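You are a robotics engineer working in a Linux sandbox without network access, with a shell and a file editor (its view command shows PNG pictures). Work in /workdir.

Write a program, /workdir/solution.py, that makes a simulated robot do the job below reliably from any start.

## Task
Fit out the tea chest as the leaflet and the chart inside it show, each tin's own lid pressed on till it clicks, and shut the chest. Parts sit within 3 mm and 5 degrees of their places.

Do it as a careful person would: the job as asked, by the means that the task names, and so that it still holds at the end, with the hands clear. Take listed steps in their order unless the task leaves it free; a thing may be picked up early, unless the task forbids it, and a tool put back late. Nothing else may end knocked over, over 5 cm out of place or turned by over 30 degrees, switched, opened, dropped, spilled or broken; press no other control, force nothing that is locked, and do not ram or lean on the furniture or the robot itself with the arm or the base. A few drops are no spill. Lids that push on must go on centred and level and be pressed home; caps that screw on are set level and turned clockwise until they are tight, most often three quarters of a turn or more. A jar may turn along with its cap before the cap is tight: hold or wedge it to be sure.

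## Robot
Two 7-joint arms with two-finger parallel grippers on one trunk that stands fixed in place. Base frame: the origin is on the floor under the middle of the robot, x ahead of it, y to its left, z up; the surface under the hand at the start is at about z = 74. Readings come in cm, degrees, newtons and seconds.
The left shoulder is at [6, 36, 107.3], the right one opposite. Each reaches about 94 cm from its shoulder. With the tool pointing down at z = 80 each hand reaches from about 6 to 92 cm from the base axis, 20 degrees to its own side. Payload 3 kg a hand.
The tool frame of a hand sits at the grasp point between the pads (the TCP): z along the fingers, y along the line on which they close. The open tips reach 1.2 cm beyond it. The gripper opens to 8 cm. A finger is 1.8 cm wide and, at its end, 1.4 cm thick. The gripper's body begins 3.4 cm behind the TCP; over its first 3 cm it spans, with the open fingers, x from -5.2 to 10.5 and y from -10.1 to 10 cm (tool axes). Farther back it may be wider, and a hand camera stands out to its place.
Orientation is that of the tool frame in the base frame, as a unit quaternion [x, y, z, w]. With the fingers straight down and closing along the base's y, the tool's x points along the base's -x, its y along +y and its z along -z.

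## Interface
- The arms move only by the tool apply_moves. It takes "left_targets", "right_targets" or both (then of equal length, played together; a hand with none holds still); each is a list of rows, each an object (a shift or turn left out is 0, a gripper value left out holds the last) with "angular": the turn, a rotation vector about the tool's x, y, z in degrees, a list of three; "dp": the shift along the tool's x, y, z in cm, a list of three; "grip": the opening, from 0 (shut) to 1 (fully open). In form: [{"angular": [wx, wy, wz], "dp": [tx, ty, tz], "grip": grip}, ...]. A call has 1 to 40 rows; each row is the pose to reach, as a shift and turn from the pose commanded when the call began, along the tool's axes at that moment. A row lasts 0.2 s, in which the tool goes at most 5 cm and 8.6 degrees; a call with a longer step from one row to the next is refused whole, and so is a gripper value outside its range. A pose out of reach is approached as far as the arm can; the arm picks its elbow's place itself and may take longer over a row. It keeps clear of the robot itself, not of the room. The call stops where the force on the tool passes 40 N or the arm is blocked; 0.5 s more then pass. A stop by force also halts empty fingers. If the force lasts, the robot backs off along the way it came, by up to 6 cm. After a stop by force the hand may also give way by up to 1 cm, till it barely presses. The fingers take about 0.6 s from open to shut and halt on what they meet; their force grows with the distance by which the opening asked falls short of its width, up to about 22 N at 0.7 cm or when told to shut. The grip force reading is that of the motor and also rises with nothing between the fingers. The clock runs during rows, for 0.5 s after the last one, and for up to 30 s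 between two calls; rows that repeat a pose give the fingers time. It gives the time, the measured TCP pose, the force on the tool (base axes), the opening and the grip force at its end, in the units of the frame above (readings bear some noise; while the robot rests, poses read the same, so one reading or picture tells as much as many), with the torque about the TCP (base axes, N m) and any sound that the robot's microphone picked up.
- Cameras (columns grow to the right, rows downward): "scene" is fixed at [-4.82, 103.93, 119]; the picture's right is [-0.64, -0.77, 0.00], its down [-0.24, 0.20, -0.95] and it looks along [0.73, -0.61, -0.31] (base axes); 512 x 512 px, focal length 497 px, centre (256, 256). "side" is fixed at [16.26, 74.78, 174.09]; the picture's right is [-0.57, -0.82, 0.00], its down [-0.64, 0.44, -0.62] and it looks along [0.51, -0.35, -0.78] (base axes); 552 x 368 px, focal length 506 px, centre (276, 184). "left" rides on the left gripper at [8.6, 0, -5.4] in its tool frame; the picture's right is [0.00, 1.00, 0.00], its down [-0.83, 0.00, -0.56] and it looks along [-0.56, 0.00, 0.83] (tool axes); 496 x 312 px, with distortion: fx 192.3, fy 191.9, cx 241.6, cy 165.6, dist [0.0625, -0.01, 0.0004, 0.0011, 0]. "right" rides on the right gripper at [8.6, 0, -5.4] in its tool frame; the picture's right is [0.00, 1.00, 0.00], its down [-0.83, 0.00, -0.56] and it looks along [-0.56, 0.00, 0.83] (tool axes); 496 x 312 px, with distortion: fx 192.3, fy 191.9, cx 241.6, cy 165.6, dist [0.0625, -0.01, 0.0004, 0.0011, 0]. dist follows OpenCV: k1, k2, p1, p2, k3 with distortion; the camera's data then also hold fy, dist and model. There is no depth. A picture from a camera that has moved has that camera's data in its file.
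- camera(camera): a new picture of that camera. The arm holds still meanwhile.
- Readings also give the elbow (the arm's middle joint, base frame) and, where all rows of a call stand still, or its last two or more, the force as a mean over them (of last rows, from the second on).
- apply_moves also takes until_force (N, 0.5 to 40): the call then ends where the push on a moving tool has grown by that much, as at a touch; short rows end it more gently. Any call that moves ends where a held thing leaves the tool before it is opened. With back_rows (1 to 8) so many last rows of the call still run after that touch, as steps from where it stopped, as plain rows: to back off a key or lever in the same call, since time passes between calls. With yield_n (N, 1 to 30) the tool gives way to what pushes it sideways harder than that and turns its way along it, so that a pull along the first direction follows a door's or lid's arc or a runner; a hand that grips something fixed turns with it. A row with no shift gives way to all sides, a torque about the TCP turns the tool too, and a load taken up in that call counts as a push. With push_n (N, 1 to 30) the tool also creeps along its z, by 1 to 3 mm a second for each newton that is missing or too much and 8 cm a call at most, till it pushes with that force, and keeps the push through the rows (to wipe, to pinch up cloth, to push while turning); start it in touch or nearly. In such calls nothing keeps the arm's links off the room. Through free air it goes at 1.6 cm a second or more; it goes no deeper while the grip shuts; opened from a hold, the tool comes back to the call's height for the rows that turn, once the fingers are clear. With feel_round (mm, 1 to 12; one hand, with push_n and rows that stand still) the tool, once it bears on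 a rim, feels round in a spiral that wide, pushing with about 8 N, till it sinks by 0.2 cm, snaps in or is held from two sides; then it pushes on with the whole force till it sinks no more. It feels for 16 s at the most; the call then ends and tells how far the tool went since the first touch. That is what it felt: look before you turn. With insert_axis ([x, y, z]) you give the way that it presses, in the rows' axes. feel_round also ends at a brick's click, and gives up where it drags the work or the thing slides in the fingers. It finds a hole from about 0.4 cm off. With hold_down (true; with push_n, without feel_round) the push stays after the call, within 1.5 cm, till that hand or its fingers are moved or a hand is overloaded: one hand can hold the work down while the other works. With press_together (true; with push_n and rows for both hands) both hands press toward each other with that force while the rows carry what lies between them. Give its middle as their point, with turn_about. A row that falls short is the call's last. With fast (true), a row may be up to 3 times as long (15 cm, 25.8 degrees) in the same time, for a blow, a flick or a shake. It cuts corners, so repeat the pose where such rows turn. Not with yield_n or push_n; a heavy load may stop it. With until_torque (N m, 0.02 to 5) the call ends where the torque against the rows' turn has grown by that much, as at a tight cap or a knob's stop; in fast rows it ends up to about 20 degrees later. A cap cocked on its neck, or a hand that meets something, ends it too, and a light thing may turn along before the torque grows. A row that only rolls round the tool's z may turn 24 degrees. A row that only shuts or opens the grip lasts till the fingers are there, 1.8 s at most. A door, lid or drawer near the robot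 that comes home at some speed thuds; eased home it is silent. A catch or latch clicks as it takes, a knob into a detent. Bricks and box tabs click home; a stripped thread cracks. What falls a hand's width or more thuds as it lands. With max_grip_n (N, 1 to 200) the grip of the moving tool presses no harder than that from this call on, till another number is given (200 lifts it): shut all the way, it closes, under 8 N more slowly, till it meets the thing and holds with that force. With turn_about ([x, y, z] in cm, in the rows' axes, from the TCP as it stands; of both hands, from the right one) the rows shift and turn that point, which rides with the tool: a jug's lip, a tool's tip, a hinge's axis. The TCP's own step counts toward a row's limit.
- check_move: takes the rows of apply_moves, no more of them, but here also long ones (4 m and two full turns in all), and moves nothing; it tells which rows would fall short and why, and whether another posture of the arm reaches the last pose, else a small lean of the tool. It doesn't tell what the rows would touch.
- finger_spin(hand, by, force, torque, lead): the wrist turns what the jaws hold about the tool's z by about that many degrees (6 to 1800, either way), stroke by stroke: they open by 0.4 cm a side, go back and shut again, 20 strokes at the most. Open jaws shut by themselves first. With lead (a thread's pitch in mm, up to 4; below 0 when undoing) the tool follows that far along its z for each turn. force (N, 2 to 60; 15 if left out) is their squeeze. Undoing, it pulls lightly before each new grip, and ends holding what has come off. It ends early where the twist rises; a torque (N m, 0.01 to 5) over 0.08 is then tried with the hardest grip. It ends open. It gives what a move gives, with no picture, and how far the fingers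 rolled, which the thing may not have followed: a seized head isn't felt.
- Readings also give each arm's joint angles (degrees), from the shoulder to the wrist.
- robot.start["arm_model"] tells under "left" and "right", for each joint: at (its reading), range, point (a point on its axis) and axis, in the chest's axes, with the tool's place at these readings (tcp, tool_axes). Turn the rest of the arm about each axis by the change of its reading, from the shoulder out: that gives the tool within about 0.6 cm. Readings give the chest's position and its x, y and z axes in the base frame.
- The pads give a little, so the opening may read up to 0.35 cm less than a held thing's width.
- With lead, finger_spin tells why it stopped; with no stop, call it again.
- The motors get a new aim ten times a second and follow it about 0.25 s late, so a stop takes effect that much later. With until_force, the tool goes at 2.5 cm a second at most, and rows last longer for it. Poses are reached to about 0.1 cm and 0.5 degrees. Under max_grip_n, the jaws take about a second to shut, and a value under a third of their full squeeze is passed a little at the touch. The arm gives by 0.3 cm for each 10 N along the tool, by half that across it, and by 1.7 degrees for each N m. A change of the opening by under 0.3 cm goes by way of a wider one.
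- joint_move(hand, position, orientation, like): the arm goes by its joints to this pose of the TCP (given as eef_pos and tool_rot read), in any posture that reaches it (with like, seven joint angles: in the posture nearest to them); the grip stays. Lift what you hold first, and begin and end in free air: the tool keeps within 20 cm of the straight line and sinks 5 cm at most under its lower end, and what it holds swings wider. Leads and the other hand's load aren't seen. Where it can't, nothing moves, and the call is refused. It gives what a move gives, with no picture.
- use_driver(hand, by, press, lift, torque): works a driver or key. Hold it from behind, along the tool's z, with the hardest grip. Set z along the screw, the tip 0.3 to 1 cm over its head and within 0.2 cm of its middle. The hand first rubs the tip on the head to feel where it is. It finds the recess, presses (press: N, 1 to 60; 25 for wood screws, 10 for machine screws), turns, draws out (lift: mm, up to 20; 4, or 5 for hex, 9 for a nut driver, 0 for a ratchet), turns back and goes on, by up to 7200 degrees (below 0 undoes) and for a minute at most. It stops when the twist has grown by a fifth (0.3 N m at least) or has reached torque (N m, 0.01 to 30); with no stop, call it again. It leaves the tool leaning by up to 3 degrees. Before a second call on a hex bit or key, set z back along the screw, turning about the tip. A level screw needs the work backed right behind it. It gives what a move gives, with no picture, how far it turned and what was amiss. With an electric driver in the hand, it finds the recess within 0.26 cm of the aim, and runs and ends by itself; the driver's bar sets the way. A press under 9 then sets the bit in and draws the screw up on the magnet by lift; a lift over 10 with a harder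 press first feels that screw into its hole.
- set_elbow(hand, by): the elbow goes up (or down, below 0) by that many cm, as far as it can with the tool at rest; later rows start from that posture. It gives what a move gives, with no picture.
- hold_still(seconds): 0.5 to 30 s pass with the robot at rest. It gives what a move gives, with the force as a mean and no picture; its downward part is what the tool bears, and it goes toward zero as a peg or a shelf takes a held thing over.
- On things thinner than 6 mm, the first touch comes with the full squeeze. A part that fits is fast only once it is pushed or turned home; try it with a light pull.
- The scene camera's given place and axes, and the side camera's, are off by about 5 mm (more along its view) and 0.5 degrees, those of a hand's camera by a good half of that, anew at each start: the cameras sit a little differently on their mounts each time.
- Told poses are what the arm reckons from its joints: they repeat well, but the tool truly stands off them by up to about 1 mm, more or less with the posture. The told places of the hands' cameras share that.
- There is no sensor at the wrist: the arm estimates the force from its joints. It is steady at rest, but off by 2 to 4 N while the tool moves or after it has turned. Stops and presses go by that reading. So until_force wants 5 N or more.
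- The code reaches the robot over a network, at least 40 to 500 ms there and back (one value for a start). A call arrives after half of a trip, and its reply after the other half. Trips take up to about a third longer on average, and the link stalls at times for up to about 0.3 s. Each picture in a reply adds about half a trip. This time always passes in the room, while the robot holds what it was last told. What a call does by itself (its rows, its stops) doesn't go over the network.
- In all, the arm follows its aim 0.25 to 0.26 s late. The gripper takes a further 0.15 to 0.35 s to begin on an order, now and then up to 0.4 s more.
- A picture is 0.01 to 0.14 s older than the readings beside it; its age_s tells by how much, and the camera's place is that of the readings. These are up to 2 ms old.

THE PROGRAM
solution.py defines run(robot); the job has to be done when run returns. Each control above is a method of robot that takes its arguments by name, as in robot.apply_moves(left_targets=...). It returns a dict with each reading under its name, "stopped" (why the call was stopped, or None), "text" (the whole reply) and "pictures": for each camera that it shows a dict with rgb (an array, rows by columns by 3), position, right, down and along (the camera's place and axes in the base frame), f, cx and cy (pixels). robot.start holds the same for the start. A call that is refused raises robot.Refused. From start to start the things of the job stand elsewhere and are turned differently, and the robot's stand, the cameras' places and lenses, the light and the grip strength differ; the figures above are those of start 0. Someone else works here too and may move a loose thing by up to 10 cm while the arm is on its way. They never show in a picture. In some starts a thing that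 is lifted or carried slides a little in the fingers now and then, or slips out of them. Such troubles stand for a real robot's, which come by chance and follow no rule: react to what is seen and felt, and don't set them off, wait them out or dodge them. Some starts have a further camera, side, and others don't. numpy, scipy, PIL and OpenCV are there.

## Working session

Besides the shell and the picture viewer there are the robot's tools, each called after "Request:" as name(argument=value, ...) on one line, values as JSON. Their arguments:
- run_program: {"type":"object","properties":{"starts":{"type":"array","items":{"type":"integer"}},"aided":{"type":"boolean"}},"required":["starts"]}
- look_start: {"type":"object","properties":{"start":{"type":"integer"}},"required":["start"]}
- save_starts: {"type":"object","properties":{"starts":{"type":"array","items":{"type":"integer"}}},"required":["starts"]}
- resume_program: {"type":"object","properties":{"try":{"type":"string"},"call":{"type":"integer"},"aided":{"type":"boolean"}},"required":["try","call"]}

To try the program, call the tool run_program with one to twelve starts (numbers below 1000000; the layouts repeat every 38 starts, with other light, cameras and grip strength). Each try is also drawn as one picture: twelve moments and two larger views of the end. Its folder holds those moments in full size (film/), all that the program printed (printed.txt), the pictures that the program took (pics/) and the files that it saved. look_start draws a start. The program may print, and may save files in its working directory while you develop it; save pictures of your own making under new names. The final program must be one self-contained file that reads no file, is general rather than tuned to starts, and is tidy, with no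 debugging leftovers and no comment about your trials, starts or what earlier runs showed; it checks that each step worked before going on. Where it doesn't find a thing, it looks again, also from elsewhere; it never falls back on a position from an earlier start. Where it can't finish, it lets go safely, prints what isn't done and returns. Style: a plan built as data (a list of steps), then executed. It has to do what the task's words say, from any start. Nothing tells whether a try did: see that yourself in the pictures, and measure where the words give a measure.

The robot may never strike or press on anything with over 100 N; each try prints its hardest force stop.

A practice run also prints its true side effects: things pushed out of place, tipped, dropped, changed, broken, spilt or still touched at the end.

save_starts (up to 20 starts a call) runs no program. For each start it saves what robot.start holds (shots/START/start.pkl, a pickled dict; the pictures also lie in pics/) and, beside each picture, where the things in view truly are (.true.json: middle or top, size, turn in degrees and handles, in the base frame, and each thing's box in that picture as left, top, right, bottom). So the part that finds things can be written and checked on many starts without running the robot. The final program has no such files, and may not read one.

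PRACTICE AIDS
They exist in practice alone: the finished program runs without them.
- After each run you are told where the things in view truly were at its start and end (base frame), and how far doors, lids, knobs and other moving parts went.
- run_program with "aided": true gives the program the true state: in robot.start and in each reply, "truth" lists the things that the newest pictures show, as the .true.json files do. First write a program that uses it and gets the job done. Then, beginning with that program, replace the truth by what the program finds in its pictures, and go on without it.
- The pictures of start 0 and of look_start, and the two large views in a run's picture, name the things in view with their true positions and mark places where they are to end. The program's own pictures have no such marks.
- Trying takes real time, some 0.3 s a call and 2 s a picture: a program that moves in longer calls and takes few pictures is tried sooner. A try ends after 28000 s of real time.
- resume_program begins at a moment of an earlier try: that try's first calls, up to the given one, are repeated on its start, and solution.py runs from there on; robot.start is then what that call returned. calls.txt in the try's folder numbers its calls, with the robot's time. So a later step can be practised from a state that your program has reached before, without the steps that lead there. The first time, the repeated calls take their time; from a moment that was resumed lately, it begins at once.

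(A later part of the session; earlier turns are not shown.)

```bash
cd /workdir; cut -c1-220 runs/016_start0/log.txt
```

```text
=== step 3 after call 63: shut the chest
 64 l travel<look_from<shut_chest n13  p[71.0, 26.7, 93.1] c[-3.06, 0.03, 19.17] h13 F[2.8, 4.4, 0.0] w3.96   
 65 l look look_from<shut_chest
      fit#0 check_chest<shut_chest [65] d[-0.07, 0.08, 0.0] r[0.0, 0.0, 0.1] -> [73.95, 27.43, 73.96] 13.2 s0.80 n292 
 66 l travel<shut_chest n4  p[86.0, 30.2, 96.9] c[12.34, -0.08, 22.97] h13 F[2.7, 4.2, 0.3] w3.96   
 67 l shut_chest n6 {'until_force': 7} p[86.1, 30.2, 94.2] c[12.44, -0.03, 20.21] h13 F[0.5, -0.3, 0.2] w3.96   
 68 l grip<shut_chest n1 {'max_grip_n': 10} p[86.0, 30.3, 94.2] c[12.4, 0.03, 20.26] h13 F[1.3, 2.6, 0.3] w1.56   
 69 l shut_chest n33  p[66.0, 25.5, 83.1] c[-8.22, -0.08, 9.12] h13 F[-3.6, -0.5, 0.0] w1.56   
 70 l shut_chest n15 {'until_force': 5} p[66.0, 25.5, 82.2] c[-8.22, -0.05, 8.24] h13 F[-0.5, 0.0, 0.7] w1.56  stopped in row 8 (left hand): F ['heard: thud']
 71 l grip<shut_chest n1 {'max_grip_n': 200} p[65.9, 25.5, 82.2] c[-8.23, -0.04, 8.24] h13 F[-1.1, 0.4, 0.9] w3.98   
 72 l shut_chest n4  p[62.8, 24.8, 86.1] c[-11.43, 0.02, 12.13] h13 F[0.8, 0.3, 0.9] w3.98   
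 73 l travel<look_from<sweep n4  p[60.5, 32.5, 90.9] c[-11.98, 8.0, 16.96] h-11 F[-1.8, 0.0, -1.8] w7.98   
 74 l look look_from<sweep<find_cover
 75 l travel<look_from<sweep n7  p[64.0, 17.0, 90.9] c[-12.02, -7.93, 16.98] h37 F[0.3, 1.8, -0.5] w7.98   
 76 l look look_from<sweep<find_cover
   cover 10.64243587959035 0.3722627737226277
!!! setback the cover is not down
    cpu 1.0
 77 l recover n3  p[64.1, 17.0, 94.0] c[-11.97, -7.94, 20.02] h37 F[1.0, 2.8, -0.4] w7.98   
 78 r recover n2  p[40.0, -18.0, 105.0] c[-43.4, -36.51, 31.07] h-0 F[-3.2, 1.8, 1.8] w7.98 : [-1.2, -37.58, 139.1]  
 79 l travel<look_from<sweep n11  p[61.9, 57.9, 103.0] c[-4.77, 32.44, 29.02] h0 F[-1.8, -0.2, -0.1] w7.98   
 80 l look look_from<sweep<recover
 81 l travel<look_from<sweep n5  p[62.1, 40.1, 103.0] c[-8.61, 15.05, 29.01] h0 F[-2.0, 0.5, 0.7] w7.98   
 82 l look look_from<sweep<recover
 83 l travel<look_from<sweep n5  p[62.0, 21.9, 103.0] c[-12.92, -2.62, 29.05] h-0 F[-2.3, 2.5, 1.1] w7.98   
 84 l look look_from<sweep<recover
 85 l travel<look_from<sweep n5  p[62.0, 4.0, 103.1] c[-17.01, -20.06, 29.1] h-0 F[-1.9, 0.2, -0.1] w7.98   
 86 l look look_from<sweep<recover
 87 l travel<look_from<sweep n4  p[56.0, -2.0, 94.0] c[-24.19, -24.57, 20.02] h0 F[-1.1, 1.0, -0.4] w7.98   
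 88 l look look_from<sweep<recover
 89 l travel<look_from<sweep n8  p[56.1, 25.9, 94.0] c[-17.74, 2.6, 20.09] h-0 F[-1.8, 0.4, 0.3] w7.98   
 90 l look look_from<sweep<recover
 91 l travel<look_from<sweep n7  p[56.0, 50.0, 93.9] c[-12.37, 26.1, 19.98] h-0 F[-1.3, -0.1, 0.0] w7.98   
 92 l look look_from<sweep<recover
 93 l travel<look_from<sweep n4  p[55.9, 63.9, 94.0] c[-9.21, 39.64, 20.07] h0 F[-1.2, 1.0, -1.2] w7.98   
 94 l look look_from<sweep<recover
=== step 3 after call 94: shut the chest
 95 l travel<look_from<shut_chest n11  p[71.1, 26.8, 92.7] c[-2.91, -0.02, 18.71] h13 F[-1.3, -0.2, -0.1] w3.98   
 96 l look look_from<shut_chest
      fit#1 check_chest<shut_chest [96] d[0.05, -0.13, 0.0] r[0.0, 0.0, 0.1] -> [74.03, 27.32, 73.96] 13.3 s0.13 n41 
!!! setback the chest is not where it was
    cpu 0.1
 97 l recover n4  p[71.2, 26.8, 95.6] c[-2.86, 0.05, 21.68] h13 F[-2.3, 0.9, -1.6] w3.98   
 98 r recover n2  p[40.0, -18.0, 105.1] c[-43.41, -36.5, 31.1] h-0 F[-2.4, 1.9, 1.4] w7.98 : [-1.29, -37.6, 139.1]  
 99 l travel<look_from<sweep n9  p[62.0, 57.9, 103.1] c[-4.68, 32.41, 29.14] h-0 F[-2.0, -0.1, -1.3] w7.98   
100 l look look_from<sweep<recover
101 l travel<look_from<sweep n5  p[62.0, 40.1, 102.9] c[-8.71, 15.08, 28.97] h0 F[-2.3, 1.6, -1.1] w7.98   
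102 l look look_from<sweep<recover
103 l travel<look_from<sweep n5  p[62.0, 22.0, 103.1] c[-12.89, -2.6, 29.13] h0 F[-2.5, 2.7, -1.0] w7.98   
104 l look look_from<sweep<recover
105 l travel<look_from<sweep n5  p[62.0, 4.0, 103.1] c[-17.02, -20.11, 29.15] h-0 F[-3.1, 1.3, 0.2] w7.98   
106 l look look_from<sweep<recover
107 l travel<look_from<sweep n4  p[55.9, -2.0, 94.0] c[-24.28, -24.52, 20.08] h-0 F[-1.8, 0.2, 0.4] w7.98   
108 l look look_from<sweep<recover
109 l travel<look_from<sweep n7  p[56.0, 26.0, 94.0] c[-17.84, 2.68, 20.09] h-0 F[-1.9, 0.2, 0.0] w7.98   
110 l look look_from<sweep<recover
111 l travel<look_from<sweep n7  p[55.8, 50.1, 94.1] c[-12.49, 26.2, 20.14] h0 F[-2.2, -0.3, -0.2] w7.98   
112 l look look_from<sweep<recover
113 l travel<look_from<sweep n4  p[56.1, 64.0, 94.1] c[-9.01, 39.66, 20.11] h-0 F[-1.0, 0.6, 0.2] w7.98   
114 l look look_from<sweep<recover
=== step 3 after call 114: shut the chest
115 l travel<look_from<shut_chest n11  p[71.0, 26.7, 92.8] c[-3.02, -0.04, 18.84] h13 F[-2.2, 1.9, -1.1] w3.98   
116 l look look_from<shut_chest
      fit#2 check_chest<shut_chest [116] d[0.05, -0.06, 0.0] r[0.0, 0.0, 0.0] -> [74.01, 27.38, 73.96] 13.2 s0.15 n45 
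!!! setback the chest is not where it was
    cpu 0.1
```

```bash
cd /workdir; ls; ls src runs; wc -l src/*.py; cat runs/016_start0/printed.txt; tail -20 runs/016_start0/calls.txt
```

```text
ba.py
ba_r.py
camlib.py
crop.py
dev.py
lib0.py
lib1.py
meas1.py
meas2.py
meas3.py
meas4.py
meas5.py
meas6.py
mk.py
mk.sh
mont.py
pics
reach.py
runs
sf.py
shots
solution.py
src
start0
summ.py
t1.py
t2.py
t3.py
t4.py
t5.py
t6.py
t7.py
t8.py
tmp
tracing.py
runs:
003_start0
004_start0
005_start0
006_start0
007_start0
007_start15
007_start3
007_start30
007_start35
008_start0
009_start0
010_start0
011_start0
012_start0
013_start0
014_start0
015_start0
016_start0

src:
p1_core.py
p2_hand.py
p3_shapes.py
p4_things.py
p5_cell.py
p6_job.py
p9_plan.py
  259 src/p1_core.py
   53 src/p2_hand.py
  238 src/p3_shapes.py
   71 src/p4_things.py
  224 src/p5_cell.py
  335 src/p6_job.py
   30 src/p9_plan.py
 1210 total
Trying to shut the chest: the cover is not down.
Trying to shut the chest: the chest is not where it was.
Trying to shut the chest: the chest is not where it was.
Not done: shut the chest
97 176.3 s apply_moves
98 177.6 s apply_moves
99 180.3 s apply_moves
100 180.6 s camera
101 182.6 s apply_moves
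102 182.9 s camera
103 185.1 s apply_moves
104 185.4 s camera
105 187.5 s apply_moves
106 187.8 s camera
107 189.7 s apply_moves
108 189.9 s camera
109 192.4 s apply_moves
110 192.7 s camera
111 195.2 s apply_moves
112 195.5 s camera
113 197.3 s apply_moves
114 197.6 s camera
115 204.4 s apply_moves
116 204.8 s camera
```

```bash
cd /workdir; cat src/p1_core.py src/p2_hand.py
```

```text
import colorsys
import copy
from dataclasses import dataclass

import cv2
import numpy as np
from scipy.optimize import linear_sum_assignment
from scipy.spatial.transform import Rotation

X, Y, Z = np.eye(3)


# ------------------------------------------------------------------ geometry

def unit(v):
    v = np.asarray(v, float)
    return v / np.linalg.norm(v, axis=-1, keepdims=True)


def turn(axis, degrees):
    return Rotation.from_rotvec(unit(axis) * np.radians(degrees)).as_matrix()


def wrap(degrees, period=360.0):
    return (degrees + period / 2) % period - period / 2


class Pose:
    """A rigid frame: origin p and axes R."""

    def __init__(self, p=(0, 0, 0), R=np.eye(3)):
        self.p, self.R = np.array(p, float), R

    @staticmethod
    def flat(x, y, z, yaw=0.0):
        return Pose((x, y, z), turn(Z, yaw))

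    def __call__(self, points):
        return np.asarray(points, float) @ self.R.T + self.p

    def __mul__(self, other):
        return Pose(self(other.p), self.R @ other.R)

    def inverse(self):
        return Pose(-self.R.T @ self.p, self.R.T)

    def moved(self, shift):
        return Pose(self.p + shift, self.R)

    def nudged(self, step):
        """Shifted (cm) and turned (degrees) along and about its own axes."""
        return self * Pose(step[:3], Rotation.from_rotvec(step[3:], degrees=True).as_matrix())

    def spin(self):
        return Rotation.from_matrix(self.R).as_rotvec(degrees=True)

    @property
    def yaw(self):
        return np.degrees(np.arctan2(self.R[1, 0], self.R[0, 0]))

    @property
    def heading(self):
        """The yaw of a tool pose, as tool() takes it."""
        return np.degrees(np.arctan2(-self.R[0, 1], self.R[1, 1]))

    @property
    def tilt(self):
        return np.degrees(np.arccos(np.clip(self.R[2, 2], -1, 1)))


def tool(point, yaw=0.0, pitch=0.0):
    """Fingers down and camera towards the robot, then turned by yaw.
    A positive pitch points the fingers away from the camera's side."""
    return Pose(point, turn(Z, yaw) @ np.diag([-1.0, 1.0, -1.0]) @ turn(Y, -pitch))


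def between(start, end, step):
    """Poses along the straight way, at most step cm and twice as many degrees apart."""
    way = start.inverse() * end
    n = int(max(np.linalg.norm(way.p) / step, np.linalg.norm(way.spin()) / (2 * step))) + 1
    return [start.nudged(np.r_[way.p, way.spin()] * (i + 1) / n) for i in range(n)]


def corners(low, high):
    return np.array([[x, y, z] for x in (low[0], high[0]) for y in (low[1], high[1])
                     for z in (low[2], high[2])], float)


# ------------------------------------------------------------------- pictures

class View:
    """A hand camera's picture with its lens and the state of the hand."""

    def __init__(self, picture, hand):
        self.hand, self.tool, self.opening = hand, hand.pose, hand.opening
        self.rgb = np.asarray(picture["rgb"], np.float32)
        self.smooth = cv2.GaussianBlur(self.rgb, (0, 0), 0.7)
        u, _, v = np.linalg.svd(np.array([picture[k] for k in ("right", "down", "along")], float).T)
        self.told = Pose(picture["position"], u @ v)
        self.focal = np.array([picture["f"], picture.get("fy", picture["f"])])
        self.centre = np.array([picture["cx"], picture["cy"]]) - 0.5
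        self.dist = np.array(picture.get("dist", np.zeros(5)), float)
        self.free = self.without_fingers()

    @property
    def camera(self):
        return self.told * self.hand.mount

    def project(self, points):
        q = self.camera.inverse()(points)
        depth = np.maximum(q[..., 2], 0.05)
        x, y = np.clip(q[..., 0] / depth, -1.8, 1.8), np.clip(q[..., 1] / depth, -1.8, 1.8)
        k1, k2, p1, p2, k3 = self.dist
        r2 = x * x + y * y
        gain = 1 + r2 * (k1 + r2 * (k2 + r2 * k3))
        bent = np.stack([x * gain + 2 * p1 * x * y + p2 * (r2 + 2 * x * x),
                         y * gain + p1 * (r2 + 2 * y * y) + 2 * p2 * x * y], -1)
        return bent * self.focal + self.centre

    def blot(self, mask, points):
        cv2.fillConvexPoly(mask, cv2.convexHull(np.round(self.project(points)).astype(np.int32)), 0)

    def without(self, points):
        """The same view with the body round these points left out."""
        view = copy.copy(self)
        view.free = np.ones_like(self.free)
        self.blot(view.free, points)
        view.free = cv2.erode(view.free, np.ones((7, 7), np.uint8)) * self.free
        return view

    def without_fingers(self):
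        mask = np.ones(self.rgb.shape[:2], np.uint8)
        for side in (-1, 1):
            for low, high in (((-1, -0.1, -0.8), (1, 1.5, 1.3)), ((-1.1, 0.6, -1.7), (1.1, 2.2, -0.5)),
                              ((-1.2, 1.0, -3.4), (1.2, 2.8, -1.5))):
                self.blot(mask, self.tool((corners(low, high) + Y * self.opening / 2) * (1, side, 1)))
        mask[[0, -1]], mask[:, [0, -1]] = 0, 0
        return cv2.erode(mask, np.ones((5, 5), np.uint8))

    def sample(self, image, pixels):
        """Values of an image of this view at an array of pixels; zero outside."""
        flat = pixels.reshape(-1, 2).astype(np.float32)
        padded = np.concatenate([flat, np.zeros((1024 - len(flat) % 1024, 2), np.float32)])
        values = cv2.remap(image, padded.reshape(-1, 1024, 2), None, cv2.INTER_LINEAR)
        return values.reshape(len(padded), -1)[:len(flat)].reshape(pixels.shape[:-1] + image.shape[2:])

    def sees(self, points):
        return self.sample(self.free, self.project(points)) > 0

    def colours(self, points):
        """The colours at those of the points that are in view."""
        return self.sample(self.smooth, self.project(points))[self.sees(points)]


# ------------------------------------------------ fitting outlines to pictures

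def line(start, end, bright, signed=True, step=0.4):
    """Edge samples, one a row: place, tangent, way to the brighter side, whether that is known."""
    start, end = np.asarray(start, float), np.asarray(end, float)
    n = max(2, int(np.linalg.norm(end - start) / step))
    places = start + np.outer((np.arange(n) + 0.5) / n, end - start)
    return np.hstack([places, np.tile([*unit(end - start), *bright, signed], (n, 1))])


def ring(centre, radius, outward, signed=True, n=40):
    """Samples of a level circle; outward is 1 where it is brighter outside, -1 where inside."""
    a = np.arange(n) * 2 * np.pi / n
    out = np.stack([np.cos(a), np.sin(a), 0 * a], 1)
    return np.hstack([centre + radius * out, np.cross(Z, out), outward * out, np.full((n, 1), signed)])


def placed(edges, pose):
    return np.hstack([pose(edges[:, :3]), edges[:, 3:6] @ pose.R.T, edges[:, 6:9] @ pose.R.T, edges[:, 9:]])


def box_edges(low, high, eye):
    """Yields start, end and the two faces' normals, each with whether it faces the eye."""
    bounds = np.array([low, high], float)
    for along in range(3):
        i, j = (k for k in range(3) if k != along)
        for a in (0, 1):
            for b in (0, 1):
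                ends = bounds.copy()
                ends[:, i], ends[:, j] = bounds[a, i], bounds[b, j]
                normals = np.eye(3)[i] * (2 * a - 1), np.eye(3)[j] * (2 * b - 1)
                yield ends[0], ends[1], [(n, n @ unit(eye - ends.mean(0))) for n in normals]


@dataclass
class Fit:
    pose: Pose
    support: float      # share of the samples in view that lie on an edge
    count: int          # number of those that do


def match(view, edges, span, image):
    """Looks across each sample, up to span pixels, for the edge in the image.
    Gives the samples in view, the pixels found, the way across, and whether an edge is there."""
    edges = edges[view.sees(edges[:, :3])]
    if not len(edges):
        return edges, np.zeros((0, 2)), np.zeros((0, 2)), np.zeros(0, bool)
    at = view.project(edges[:, :3])
    along = unit(view.project(edges[:, :3] + 0.02 * edges[:, 3:6]) - at + 1e-9)
    across = along[:, ::-1] * (1, -1)
    brighter = view.project(edges[:, :3] + 0.02 * edges[:, 6:9]) - at
    across *= np.where(np.sum(across * brighter, 1) < 0, -1, 1)[:, None]
    steps = np.arange(-span - 1.5, span + 1.6, 0.5)
    grid = (at[:, None, None] + steps[:, None, None] * across[:, None, None]
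            + np.array([-1.0, 0, 1])[:, None] * along[:, None, None])
    profile = view.sample(image, grid).mean(2).reshape(len(at), len(steps), -1)
    slope, steps = (profile[:, 4:] - profile[:, :-4]) / 2, steps[2:-2]
    strength = np.where(edges[:, 9:] > 0, slope.mean(2), np.sqrt((slope ** 2).mean(2)))
    left, mid, right = strength[:, :-2], strength[:, 1:-1], strength[:, 2:]
    peaks = np.where((mid >= left) & (mid > right), mid, 0)
    best = np.argmax(peaks / (1 + (steps[1:-1] / span) ** 2), 1)
    row = np.arange(len(at)), best
    shift = 0.25 * (right[row] - left[row]) / np.maximum(2 * mid[row] - left[row] - right[row], 1e-6)
    found = at + (steps[1:-1][best] + np.clip(shift, -0.5, 0.5))[:, None] * across
    return edges, found, across, (peaks[row] > MIN_EDGE) & (view.sample(view.free, found) > 0)


MIN_EDGE = 1.6


def fit(views, outline, pose, sigma, spans=(5, 3, 2, 2), image=lambda view: view.smooth, calibrate=False):
    """Moves pose until outline(eye) lies on the edges in the views. sigma tells how far the pose
    may be off along and about its axes. With calibrate, the camera's mount is fitted along."""
    hand, sigma = views[0].hand, np.array([*sigma, *(MOUNT_SIGMA if calibrate else [0] * 6)], float)
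    free, first, mount = sigma > 0, pose, hand.mount
    images, x = [image(view) for view in views], np.zeros(np.count_nonzero(sigma))

    def apply(x):
        step = np.zeros(12)
        step[free] = x * sigma[free]
        hand.mount = mount.nudged(step[6:])
        return first.nudged(step[:6])

    def misses(x):
        now = apply(x)
        return np.concatenate([np.sum((view.project(now(places)) - found) * across, 1)
                               for view, places, found, across in pairs])

    for span in spans:
        pairs, seen, back = [], 0, pose.inverse()
        for view, values in zip(views, images):
            edges, found, across, ok = match(view, placed(outline(back(view.camera.p)), pose), span, values)
            pairs.append((view, back(edges[ok, :3]), found[ok], across[ok]))
            seen += len(edges)
        for _ in range(4):
            miss = misses(x)
            slopes = np.stack([misses(x + 1e-3 * e) - miss for e in np.eye(len(x))], 1) / 1e-3
            weighted = slopes.T / (1 + (miss / (0.22 * span)) ** 2) ** 2
            x = x - np.linalg.solve(weighted @ slopes + np.eye(len(x)), weighted @ miss + x)
        pose = apply(x)
    count = np.count_nonzero(np.abs(misses(x)) < 1.0)
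    return Fit(pose, count / max(seen, 1), count)


MOUNT_SIGMA = (0.5, 0.5, 0.7, 0.5, 0.5, 0.5)
# ---------------------------------------------------------------------- hands

class Hand:
    """One arm with its gripper and camera."""

    def __init__(self, robot, side):
        self.robot, self.side, self.mount = robot, side, Pose()
        self.shoulder = np.add(robot.start["chest position"], (6, 36 if side == "left" else -36, 0))
        self.read(robot.start)

    def read(self, reply):
        self.pose = Pose(reply[f"{self.side}_eef_pos"],
                         Rotation.from_quat(reply[f"{self.side}_tool_rot"]).as_matrix())
        self.opening = reply[f"{self.side}_grip_width"]
        self.force = np.array(reply[f"{self.side}_wrist_force"], float)
        self.stopped, self.text = reply["stopped"], reply["text"]
        self.heard = " ".join(row for row in reply["text"].splitlines() if row.startswith("heard"))

    def play(self, rows, **options):
        self.read(self.robot.apply_moves(**{f"{self.side}_targets": rows}, **options))
        return not self.stopped

    def move(self, *goals, opening=None, step=4.0, **options):
        """Goes through the goals in straight lines, step cm a row. Tells whether it got through."""
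        poses = [self.pose]
        for goal in goals:
            poses += between(poses[-1], goal, step)
        grip = {} if opening is None else {"grip": opening / 8}
        for first in range(1, len(poses), 40):
            ways = [self.pose.inverse() * pose for pose in poses[first:first + 40]]
            if not self.play([{"dp": w.p.tolist(), "angular": w.spin().tolist(), **grip} for w in ways], **options):
                return False
        return True

    def settle(self, goal):
        """Takes out what a move has left of its way."""
        for _ in range(2):
            miss = self.pose.inverse() * goal
            if np.linalg.norm(miss.p) < 0.08 and np.linalg.norm(miss.spin()) < 0.4:
                break
            self.move(self.pose.nudged(0.7 * np.r_[miss.p, miss.spin()]), step=1.0)

    def grip(self, opening, **options):
        self.play([{"grip": opening / 8}], **options)

    def look(self):
        return View(self.robot.camera(camera=self.side)["pictures"][self.side], self)

    def spare_reach(self, pose):
        """How much farther (cm) the arm could stretch at this pose."""
        wrist = pose((0, 0, -20.7)) - self.shoulder
        along = wrist @ pose.R[:, 2]
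        return 71.2 - np.hypot(along, np.sqrt(wrist @ wrist - along ** 2) - 8.8)
```

```bash
cd /workdir; cat src/p3_shapes.py src/p4_things.py
```

```text
# ------------------------------------------------------- searching the table

AREA = np.array([[40.0, -35.0], [100.0, 85.0]])
DENSITY = 3     # grid points per cm


def edge_field(views, z, low, high):
    """The edges of a level plane on a grid: strength and twice the direction as complex numbers."""
    xs, ys = (np.arange(a, b, 1 / DENSITY) for a, b in zip(low, high))
    grid = np.stack([*np.meshgrid(xs, ys, indexing="ij"), np.full((len(xs), len(ys)), z)], -1)
    total, weight = 0, 0.5
    for view in views:
        pixels = view.project(grid)
        plane = cv2.GaussianBlur(view.sample(view.smooth, pixels), (0, 0), 0.6)
        dx, dy = np.gradient(plane, axis=(0, 1))
        slope = dx + 1j * dy
        seen = cv2.erode(view.sample(view.free, pixels), np.ones((3, 3), np.uint8))
        near = seen * np.clip(unit(view.camera.p - grid)[..., 2], 0, 1) ** 2
        total = total + near * (slope ** 2).sum(2) / ((np.abs(slope) ** 2).sum(2) + 80)
        weight = weight + near
    return total / weight


def search(views, edges, z, yaws=(0,), area=AREA, count=4):
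    """The likeliest upright poses at height z for a thing with these level edges."""
    edges = edges[np.abs(edges[:, 5]) < 0.1]
    pad = int(np.linalg.norm(edges[:, :2], axis=1).max()) + 1
    heights = edges[:, 2].round(2)
    fields = {h: edge_field(views, z + h, area[0] - pad, area[1] + pad) for h in set(heights)}
    rows, columns = ((area[1] - area[0]) * DENSITY).astype(int)
    scores = np.zeros((len(yaws), rows, columns), np.float32)
    for score, yaw in zip(scores, yaws):
        for h, (x, y, _, tx, ty, *_) in zip(heights, placed(edges, Pose.flat(0, 0, 0, yaw))):
            i, j = round((x + pad) * DENSITY), round((y + pad) * DENSITY)
            score -= (fields[h][i:i + rows, j:j + columns] * complex(tx, -ty) ** 2).real
    best = scores.max(0)
    peaks = np.argwhere(best == cv2.dilate(best, np.ones((3 * DENSITY, 3 * DENSITY), np.uint8)))
    peaks = sorted(peaks, key=lambda ij: -best[tuple(ij)])[:count]
    return [Pose.flat(*(area[0] + ij / DENSITY), z, yaws[scores[:, ij[0], ij[1]].argmax()]) for ij in peaks]


# ---------------------------------------------------- the things and their shapes

# The chest's frame lies on the table under its middle, with x towards the hinge.
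CHEST_HALF = (6.92, 13.07)
RIM, LINER, FLOOR = 5.4, 5.19, 1.0
LINER_HALF = (5.83, 12.09)
CELL = 6.2
HINGE = (7.05, 0, 5.45)
COVER_OPEN = 103.6
COVER_LOW, COVER_HIGH = (-13.85, -13.07, 0.05), (-0.16, 13.07, 3.22)
CHART_DEPTH = 2.75
CHART_DISCS = {(row, column): (-up, (1.5 - column) * 5.91, CHART_DEPTH)
               for row, up in enumerate((10.53, 4.92)) for column in range(4)}


def cover_frame(angle):
    return Pose(HINGE, turn(Y, angle))


def chest_outline(eye):
    (x, y), (inner_x, inner_y), edges = CHEST_HALF, LINER_HALF, []
    for start, end, ((n1, facing1), (n2, facing2)) in box_edges((-x, -y, 0.23), (x, y, RIM), eye):
        if min(start[0], end[0]) > 0 and start[1] != end[1]:
            continue
        if (facing1 > 0) != (facing2 > 0):
            edges.append(line(start, end, n1 + n2, step=0.7))
        elif facing1 > 0 and n2[2] > 0:
            edges.append(line(start, end, -n1, step=0.7))
    for k in range(4):
        low = (k - 2) * CELL + 0.7
        edges.append(line((inner_x, low, LINER), (inner_x, low + CELL - 1.4, LINER), X, step=0.7))
    for side in (-1, 1):
        if eye[1] * side < inner_y - 2:
            for low in (-5.2, 0.7):
                edges.append(line((low, side * inner_y, LINER), (low + 4.5, side * inner_y, LINER), side * Y, step=0.7))
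    return np.vstack(edges)


def cover_outline(eye):
    edges = []
    for start, end, ((n1, facing1), (n2, facing2)) in box_edges(COVER_LOW, COVER_HIGH, eye):
        if (facing1 > 0) != (facing2 > 0) and min(start[0], end[0]) < -1:
            edges.append(line(start, end, n1 + n2, step=0.7))
    if eye[2] < -4:
        edges += [ring(centre, 1.48, 1, n=16) for centre in CHART_DISCS.values()]
        edges.append(line((-1.28, -11, CHART_DEPTH), (-1.28, 11, CHART_DEPTH), -X, step=0.7))
    return np.vstack(edges)


def open_chest_outline(angle):
    cover = cover_frame(angle)
    return lambda eye: np.vstack([chest_outline(eye), placed(cover_outline(cover.inverse()(eye)), cover)])


def rectangle(x, y, z):
    points = np.array([(-x, -y, z), (x, -y, z), (x, y, z), (-x, y, z)])
    return np.vstack([line(a, b, unit(a + b - 2 * z * Z), step=0.8) for a, b in zip(points, np.roll(points, 1, 0))])


def block(low, high, step):
    """Points all over the faces of a box."""
    axes = [np.linspace(a, b, int(np.ceil((b - a) / step)) + 1) for a, b in zip(low, high)]
    points = np.stack(np.meshgrid(*axes), -1).reshape(-1, 3)
    return points[np.any(np.isclose(points, low) | np.isclose(points, high), 1)]


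@dataclass(frozen=True)
class Box:
    low: tuple
    high: tuple

    def gap(self, points):
        return np.max(np.maximum(self.low - points, points - self.high), -1)


@dataclass(frozen=True)
class Round:
    """A turned thing; its frame lies in the middle of its foot."""
    height: float
    radius: float
    top: tuple          # radius and height of the top's edge
    rings: tuple        # the same for the edges that show on the near side
    walls: tuple        # radius, lower and upper end of its straight parts

    def gap(self, points):
        return np.maximum(np.hypot(points[..., 0], points[..., 1]) - self.radius,
                          np.abs(points[..., 2] - self.height / 2) - self.height / 2)

    def points(self, hidden=0.0):
        return np.vstack([ring(Z * z, self.radius, 1, n=16)[:, :3] for z in (hidden, self.height)])

    def template(self):
        return np.vstack([ring(Z * z, r, 1, n=24) for r, z in (self.top, *self.rings)])

    def outline(self, eye, hidden=0.0):
        """The edges above the height hidden."""
        edges, reach = [ring(Z * self.top[1], self.top[0], 1, False)], np.hypot(*eye[:2])
        for r, z in self.rings:
            samples = ring(Z * z, r, 1, False)
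            edges.append(samples[samples[:, 6:8] @ eye[:2] > r + 0.15 * reach])
        for r, low, high in self.walls:
            if reach > 1.5 * r:
                for side in (-1, 1):
                    out = turn(Z, side * np.degrees(np.arccos(r / reach))) @ unit(eye * (1, 1, 0))
                    edges.append(line(r * out + Z * low, r * out + Z * high, out, False, step=0.3))
        edges = np.vstack(edges)
        return edges[edges[:, 2] >= hidden]


@dataclass(frozen=True)
class Plate:
    """A divider; its frame lies in the middle of its lower edge, with y along it."""
    length: float
    slots: tuple        # where its upper edge is slotted
    offset: float       # how far from its middle it is gripped
    height: float = 4.0
    radius: float = 0.3

    def bounds(self, hidden=0.0):
        return (-self.radius, -self.length / 2, hidden), (self.radius, self.length / 2, self.height)

    def gap(self, points):
        return Box(*self.bounds()).gap(points)

    def points(self):
        return block(*self.bounds(), 2.0)

    def template(self):
        return rectangle(self.radius, self.length / 2, self.height)

    def top_edges(self):
        """What shows of it between the cells."""
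        return np.vstack([line((x, y - 1.8, self.height), (x, y + 1.8, self.height), -x * X, step=0.6)
                          for x in (-self.radius, self.radius)
                          for y in np.arange(CELL / 2 - self.length // CELL * CELL / 2, self.length / 2, CELL)])

    def outline(self, eye, hidden=0.0):
        """The edges above the height hidden."""
        edges = []
        for start, end, ((n1, facing1), (n2, facing2)) in box_edges(*self.bounds(hidden), eye):
            step = 0.3 if start[1] == end[1] else 0.5
            if (facing1 > 0) != (facing2 > 0) and not (hidden and end[2] == hidden):
                edges.append(line(start, end, n1 + n2, False, step))
            elif facing1 > 0.3 and n2[2] > 0 and facing2 > 0.3:
                edges.append(line(start, end, n2, True, step))
        for middle in self.slots:
            if abs(eye[0]) > 2 * abs(eye[1] - middle):
                for side in (-1, 1):
                    x, y = -self.radius * np.sign(eye[0] * side * (eye[1] - middle)), middle + 0.35 * side
                    edges.append(line((x, y, 2.4), (x, y, 3.7), Y, False, 0.3))
        return np.vstack(edges)


TIN = Round(6.2, 2.5, (2.19, 6.25), ((2.27, 4.94), (2.5, 0.11)), ((2.52, 0.4, 4.8),))
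JAR = Round(6.4, 2.4, (2.27, 6.4), ((2.27, 5.32), (2.35, 0.22)), ((2.37, 0.6, 4.2),))
INFUSER = Round(6.6, 2.5, (2.37, 6.61), ((2.28, 4.88),), ((2.49, 5.5, 6.4), (2.25, 0.8, 4.0)))
LID = Round(1.4, 2.65, (2.62, 1.35), ((2.59, 0.05),), ((2.6, 0.2, 1.2),))
LONG = Plate(24.9, (-CELL, 0, CELL), 1.7)
SHORT = Plate(12.5, (), 2.0)
CHEST_BOX = Box((-CHEST_HALF[0], -CHEST_HALF[1], 0), (*CHEST_HALF, RIM))
KNOB, KNOB_WIDTH = np.array([-15.15, 0, 1.7]), 1.4
COVER_BOXES = [Box((-14.2, -13.4, CHART_DEPTH), (0, 13.4, 3.8)), Box((-14.2, -13.4, 0), (-13.25, 13.4, 3.8)),
               Box((-14.2, 12.5, 0), (0, 13.4, 3.8)), Box((-14.2, -13.4, 0), (0, -12.5, 3.8)),
               Box(KNOB - (0.5, 0.7, 0.7), KNOB + (1.0, 0.7, 0.7))]

# The parts tray's frame lies on the table under its middle, with x towards the long divider.
TRAY_HALF = (15.5, 14.5)
TRAY_TOP = 0.9
RAIL_HEIGHT = 1.0
HOLDERS = {"long divider": (13.73, 0), "first short divider": (3.7, 0),
           "second short divider": (8.73, 7.5), "third short divider": (8.73, -7.5)}

HAND_BODY = np.vstack([block((-1.7, -10.1, -10), (1.7, 10.1, -3.4), 1.2),
                       block((-2.5, -8.0, -10), (2.5, 8.0, -3.4), 1.5),
                       block((-3.15, -5.0, -10), (3.15, 5.0, -3.4), 1.5),
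                       block((-5.2, -1.3, -8), (-3.15, 1.3, -3.4), 1.5),
                       block((6.0, -2.2, -9), (10.3, 2.2, -4.0), 1.2),
                       block((-4.5, -4.5, -22), (4.5, 4.5, -10), 2.3)])
FINGER = np.vstack([block((-0.9, 0, -0.6), (0.9, 1.4, 1.2), 0.6), block((-1.0, 0.9, -3.4), (1.0, 2.5, -1.2), 0.8)])


def hand_points(opening):
    finger = FINGER + Y * opening / 2
    return np.vstack([HAND_BODY, finger, finger * (1, -1, 1)])


def tray_outline(eye):
    return rectangle(*TRAY_HALF, TRAY_TOP)


def stocked_tray_outline(eye):
    edges = [tray_outline(eye)]
    for name, place in HOLDERS.items():
        frame = Pose((*place, TRAY_TOP))
        plate = LONG if name.startswith("long") else SHORT
        edges.append(placed(plate.outline(frame.inverse()(eye), RAIL_HEIGHT + 0.2), frame))
    return np.vstack(edges)
# ------------------------------------------------------- telling things apart

TEAS = {"green": (55, 105, 50), "red": (140, 38, 29), "yellow": (160, 122, 32),
        "blue": (40, 70, 108), "white": (165, 155, 137), "purple": (103, 55, 110)}
TEA_LEAVES, HONEY, GOLD, STEEL, HOLLOW = (58, 46, 32), (130, 72, 17), (130, 93, 28), (75, 68, 58), (40, 37, 32)


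@dataclass(eq=False)
class Thing:
    name: str
    shape: object
    side: tuple = None      # its colours
    top: tuple = None
    label: float = 0.0      # the angle from the middle of its label to either end
    pose: Pose = None       # where it was seen last
    fitted: bool = False


def parts_list():
    things = [Thing(name, LONG if name.startswith("long") else SHORT) for name in HOLDERS]
    things += [Thing(f"{tea} tin", TIN, np.multiply(colour, 0.7), TEA_LEAVES, 60.3 if tea == "white" else 67.3)
               for tea, colour in TEAS.items()]
    things += [Thing("honey jar", JAR, HONEY, GOLD, 61.5), Thing("infuser", INFUSER, STEEL, HOLLOW)]
    things += [Thing(f"{tea} lid", LID, colour, colour) for tea, colour in TEAS.items()]
    return {thing.name: thing for thing in things}


def tint(rgb):
    hue, saturation, value = colorsys.rgb_to_hsv(*np.add(rgb, 0.5))
    return np.array([saturation * np.cos(2 * np.pi * hue), saturation * np.sin(2 * np.pi * hue), 0.12 * np.log(value)])


def unlike(colours, paint):
    """How far the colours seen are from a paint."""
    return np.linalg.norm(tint(np.median(colours, 0)) - tint(paint)) if len(colours) > 3 else 0.3


def mismatch(views, pose, thing):
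    """How far the colours of a turned thing at this pose are from those of the given thing."""
    shape = thing.shape
    top = pose(np.vstack([ring(Z * shape.height, r, 1, n=12)[:, :3] for r in (0.7, 1.5)]))
    wall = placed(np.vstack([ring(Z * z, shape.radius, 1) for z in ((0.7,) if shape is LID else (4.45, 4.7))]), pose)
    sides = [view.colours(wall[np.sum(unit(view.camera.p - wall[:, :3]) * wall[:, 6:9], 1) > 0.4, :3])
             for view in views]
    tops = np.vstack([view.colours(top) for view in views])
    if shape is LID:
        return unlike(tops, thing.top)
    return 0.6 * unlike(np.vstack(sides), thing.side) + 0.4 * unlike(tops, thing.top)


def label_yaw(view, thing):
    """The yaw of a thing whose label faces along its -x, or None where no end of the label shows."""
    pose, plain = thing.pose, thing.name == "white tin"
    way = view.camera.p - pose.p
    angles = np.degrees(np.arctan2(way[1], way[0])) + np.arange(-56, 56.1, 0.5)
    heights = np.arange(1.7, 3.4 if thing.shape is JAR else 3.9, 0.08)
    around = thing.shape.radius * np.stack([np.cos(np.radians(angles)), np.sin(np.radians(angles)), 0 * angles], 1)

    def band(heights):
        return np.log(view.sample(view.smooth, view.project(pose.p + around + heights[:, None, None] * Z)).min(2) + 8)

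    paper = band(heights)
    before, here, after = paper[:, :-16], paper[:, 8:-8], paper[:, 16:]
    marks = np.minimum(before, after) - here if plain else np.abs(after - before) / 4
    score = cv2.GaussianBlur(np.percentile(marks, 35, axis=0)[None], (0, 0), 1.5)[0]
    end = int(score.argmax())
    if score[end] < 0.025 or not 4 < end < len(score) - 5:
        return None
    rough = np.abs(np.diff(band(np.arange(1.0, 4.7, 0.15)), 2, axis=0)).mean(0)
    side = 1 if rough[max(end - 40, 0):end].mean() > rough[end + 16:end + 56].mean() else -1
    return wrap(angles[end + 8] - side * thing.label - 180)
```

```bash
cd /workdir; cat src/p5_cell.py
```

```text
# ------------------------------------------------- the table and what is on it

class Setback(Exception):
    """A step went wrong."""


TABLE_GUESS = 74.0
SURVEY = [tool((62, y, 103), 0, -8) for y in (58, 40, 22, 4)]
LOW_SURVEY = [tool((56, y, 94), 0, 8) for y in (-2, 26, 50, 64)]
CHEST_LOOKS = [tool((-6, -4, 20), 45, 0), tool((-8, 0, 19), 0, -10), tool((-8, 0, 11), 0, 25),
               tool((-5, 5, 16), -45, 5), tool((-5, 3, 14), -90, 0)]
PARKED = tool((40, -18, 105))
CARRY = 8.6     # height over the table of the lowest point of a travelling hand and its load


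class Bench:
    """What is known of the table, and how the left hand gets about on it."""

    def __init__(self, robot):
        self.left, self.right = Hand(robot, "left"), Hand(robot, "right")
        self.things = parts_list()
        self.chest = self.tray = self.tray_home = None
        self.angle, self.chart = COVER_OPEN, {}
        self.load = self.in_hand = None

    @property
    def table(self):
        return self.chest.p[2]

    @property
    def cover(self):
        return self.chest * cover_frame(self.angle)

    def held(self):
        return self.left.pose * self.in_hand

    def holding(self):
        return abs(self.left.opening - 2 * self.load.shape.radius) < min(0.6, self.load.shape.radius)

    def room(self, poses, opening, but=(), loaded=False):
        """The least gap between the left hand at these poses and anything known."""
        points = hand_points(opening)
        if loaded:
            points = np.vstack([points, self.in_hand(self.load.shape.points())])
        points = np.vstack([pose(points) for pose in poses])
        solids = [(self.cover, box) for box in COVER_BOXES]
        solids += [] if CHEST_BOX in but else [(self.chest, CHEST_BOX)]
        solids += [(thing.pose, thing.shape) for thing in self.things.values()
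                   if thing.pose is not None and thing is not self.load and thing not in but]
        return min(shape.gap(frame.inverse()(points)).min() for frame, shape in solids)

    def travel(self, goal, opening=None):
        """Up, across by the lowest way that is clear of the cover, and down to the goal."""
        hand, loaded = self.left, self.load is not None
        lowest = self.held()(self.load.shape.points())[:, 2].min() if loaded else hand.pose.p[2] - 1.5
        level = self.table + CARRY + hand.pose.p[2] - lowest

        def raised(pose, z):
            return pose.moved(Z * max(z - pose.p[2], 0))

        def forward(pose, x):
            return pose.moved(self.chest.R[:, 0] * min(x - self.chest.inverse()(pose.p)[0], 0))

        def room(poses):
            return self.room(poses, max(hand.opening, opening or 0), loaded=loaded)

        start, end = raised(hand.pose, level), raised(goal, level)
        routes = [[start, end], *([start, forward(start, x), forward(end, x), end] for x in (-4, -9)),
                  [start, raised(start, level + 14), raised(end, level + 14), end]]
        need, rooms = min(1.5, room([start, end]) - 0.1), []
        for route in routes:
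            rooms.append(room([pose for a, b in zip(route, route[1:]) for pose in between(a, b, 2.5)]))
            if rooms[-1] >= need:
                break
        route = [hand.pose, *routes[int(np.argmax(rooms))], goal]
        route = [b for a, b in zip(route, route[1:]) if len(between(a, b, 0.05)) > 1]
        self.go(*route, opening=opening)

    def go(self, *goals, **options):
        """A move of the left hand that has to get through, load and all."""
        if not self.left.move(*goals, **options):
            raise Setback(f"the left hand was {self.left.stopped}")
        if self.load and not self.holding():
            raise Setback(f"the {self.load.name} has left the hand")

    def look_from(self, poses, opening=None):
        """A picture from the first of the poses that is clear and in reach."""
        def fitness(pose):
            return min(self.room([pose, pose.moved(Z * 4)], 8), self.left.spare_reach(pose) + 1.5, 1.5)
        self.travel(max(poses, key=fitness), opening)
        return self.left.look()

    def sweep(self, poses):
        return [self.look_from([pose], 8) for pose in poses]

    # ---- the chest

    def find_chest(self):
        self.right.move(PARKED, opening=8)
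        views = []
        for poses in (SURVEY, [pose.moved((-8, -9, 5)) for pose in SURVEY]):
            for pose in poses:
                self.left.move(pose, opening=8)
                views.append(self.left.look())
            template = np.vstack([rectangle(*CHEST_HALF, RIM), rectangle(*LINER_HALF, LINER)])
            guesses = search(views, template, TABLE_GUESS, np.arange(-90, 90, 3))
            outline = open_chest_outline(self.angle)
            best = max((fit(views, outline, pose, (1, 1, 0.5, 0, 0, 3), (7, 5, 3, 2)) for pose in guesses),
                       key=lambda found: found.support)
            if best.support > 0.5:
                self.chest = fit(views, outline, best.pose, (1, 1, 0.3, 0, 0, 3), (4, 3), calibrate=True).pose
                return views
        raise Setback("the chest is not to be seen")

    def calibrate(self, views):
        """Fits the chest and the left camera's mount to views from all round."""
        views = views + self.sweep([self.chest * pose for pose in CHEST_LOOKS])
        outline = open_chest_outline(self.angle)
        self.chest = fit(views, outline, self.chest, (1, 1, 0.3, 0, 0, 3), (8, 6, 4, 3), calibrate=True).pose
        self.travel(self.chest * tool((-1, 0, FLOOR + 2.2)), opening=0.5)
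        if not self.left.move(self.left.pose.moved(Z * -2), step=0.15, until_force=5):
            self.chest = self.chest.moved(Z * (self.left.pose.p[2] - 1.2 - FLOOR - self.table))
        found = fit(views, outline, self.chest, (1, 1, 0, 0, 0, 3), (3, 2, 1.5), calibrate=True)
        self.chest = found.pose
        if found.support < 0.65:
            raise Setback("the views of the chest don't agree")
        return views

    def read_chart(self, views):
        items = [thing for thing in self.things.values() if thing.shape in (TIN, JAR, INFUSER)]
        views = [view for view in views if abs(self.chest.inverse()(view.camera.p)[1]) < 16]
        costs = [[unlike(np.vstack([view.colours(self.cover(ring(centre, 0.7, 1, n=12)[:, :3])) for view in views]),
                         thing.side) for thing in items] for centre in CHART_DISCS.values()]
        cells, chosen = linear_sum_assignment(np.square(costs))
        self.chart = {cell: items[k] for cell, k in zip(CHART_DISCS, chosen)}

    def outline(self, eye):
        """The edges of the chest as it is now."""
        return np.vstack([open_chest_outline(self.angle)(eye),
                          *(placed(thing.shape.top_edges(), self.chest.inverse() * thing.pose)
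                            for thing in self.things.values() if thing.fitted and isinstance(thing.shape, Plate))])

    def check_chest(self, view):
        """Follows the chest by one picture of the left hand."""
        found = fit([self.unobscured(view)], self.outline, self.chest, (0.5, 0.5, 0, 0, 0, 1.5), (5, 3, 2, 1.5))
        if found.support < 0.35:
            raise Setback("the chest is not where it was")
        self.follow_chest(found.pose)

    def follow_chest(self, pose):
        for thing in self.things.values():
            if thing.fitted:
                thing.pose = pose * self.chest.inverse() * thing.pose
        self.chest = pose

    def unobscured(self, view, but=None):
        """The view without the load and what stands out of the chest."""
        if self.load and self.load is not but:
            view = view.without(self.held()(self.load.shape.points()))
        for thing in self.chart.values():
            if thing.fitted and thing is not but:
                view = view.without(thing.pose(thing.shape.points(RIM - FLOOR + 0.3)))
        return view

    # ---- the loose things

    def stand(self, views, thing, guess):
        """Fits a turned thing upright on the table or on a tray."""
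        loose = fit(views, thing.shape.outline, guess, (0.6, 0.6, 0.4, 0, 0, 0), (5, 3, 2))
        z = self.table + (TRAY_TOP if loose.pose.p[2] > self.table + TRAY_TOP / 2 else 0)
        return fit(views, thing.shape.outline, Pose((*loose.pose.p[:2], z), guess.R), (0.4, 0.4, 0, 0, 0, 0), (3, 2, 1.5))

    def recognise(self, views, things, area=AREA, count=20):
        """Shares out what the views show among these turned things. Gives the pose of each that is found."""
        model = LID if things[0].shape is LID else TIN
        guesses = search(views, model.template(), self.table + TRAY_TOP, area=area, count=count)
        options = []
        for guess in guesses:
            near = sorted(views, key=lambda view: np.linalg.norm(view.camera.p - guess.p))[:3]
            if CHEST_BOX.gap(self.chest.inverse()(guess.p + Z)) < 0 or not any(v.sees(guess.p + Z) for v in near):
                continue
            fits = {thing.shape: thing for thing in things}
            fits = {shape: self.stand(near, thing, guess) for shape, thing in fits.items()}
            best = max(fits.values(), key=lambda found: found.support)
            if best.support > 0.42 and best.count > 25:
                costs = [mismatch(near, fits[thing.shape].pose, thing) + 0.3 * (1 - fits[thing.shape].support)
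                         for thing in things]
                options.append((best.support, best.pose.p, [fits[thing.shape].pose for thing in things], costs))
        options.sort(key=lambda option: -option[0])
        options = [option for i, option in enumerate(options)
                   if all(np.linalg.norm(option[1] - other[1]) > 4 for other in options[:i])]
        costs = np.array([option[3] for option in options]).reshape(-1, len(things))
        return {things[k]: options[i][2][k] for i, k in zip(*linear_sum_assignment(np.minimum(costs, 0.45)))
                if costs[i, k] < 0.45}

    def peers(self, thing):
        """The loose turned things that could be taken for this one, itself included."""
        return [other for other in self.things.values() if isinstance(other.shape, Round) and not other.fitted
                and (other.shape is LID) == (thing.shape is LID)]

    def take_stock(self, views):
        for lids in (False, True):
            things = [thing for thing in self.things.values() if isinstance(thing.shape, Round)
                      and not thing.fitted and (thing.shape is LID) == lids]
            found = self.recognise(views, things) if things else {}
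            for thing in things:
                thing.pose = found.get(thing)

    def find_tray(self, views):
        guesses = search(views, tray_outline(None), self.table, np.arange(-45, 45, 3))
        best = max((fit(views, stocked_tray_outline, pose, (1, 1, 0, 0, 0, 3), (6, 4, 3, 2)) for pose in guesses),
                   key=lambda found: found.support)
        if best.support < 0.4:
            raise Setback("the tray with the dividers is not to be seen")
        self.tray = self.tray_home = best.pose
        for name, place in HOLDERS.items():
            self.things[name].pose = self.tray * Pose((*place, TRAY_TOP))

    def follow_tray(self, pose):
        """Takes the tray, and all that stands on it, to be at this pose now."""
        for thing in self.things.values():
            if thing.pose is not None and np.all(np.abs(self.tray.inverse()(thing.pose.p)[:2]) < TRAY_HALF):
                thing.pose = pose * self.tray.inverse() * thing.pose
        self.tray = pose
```

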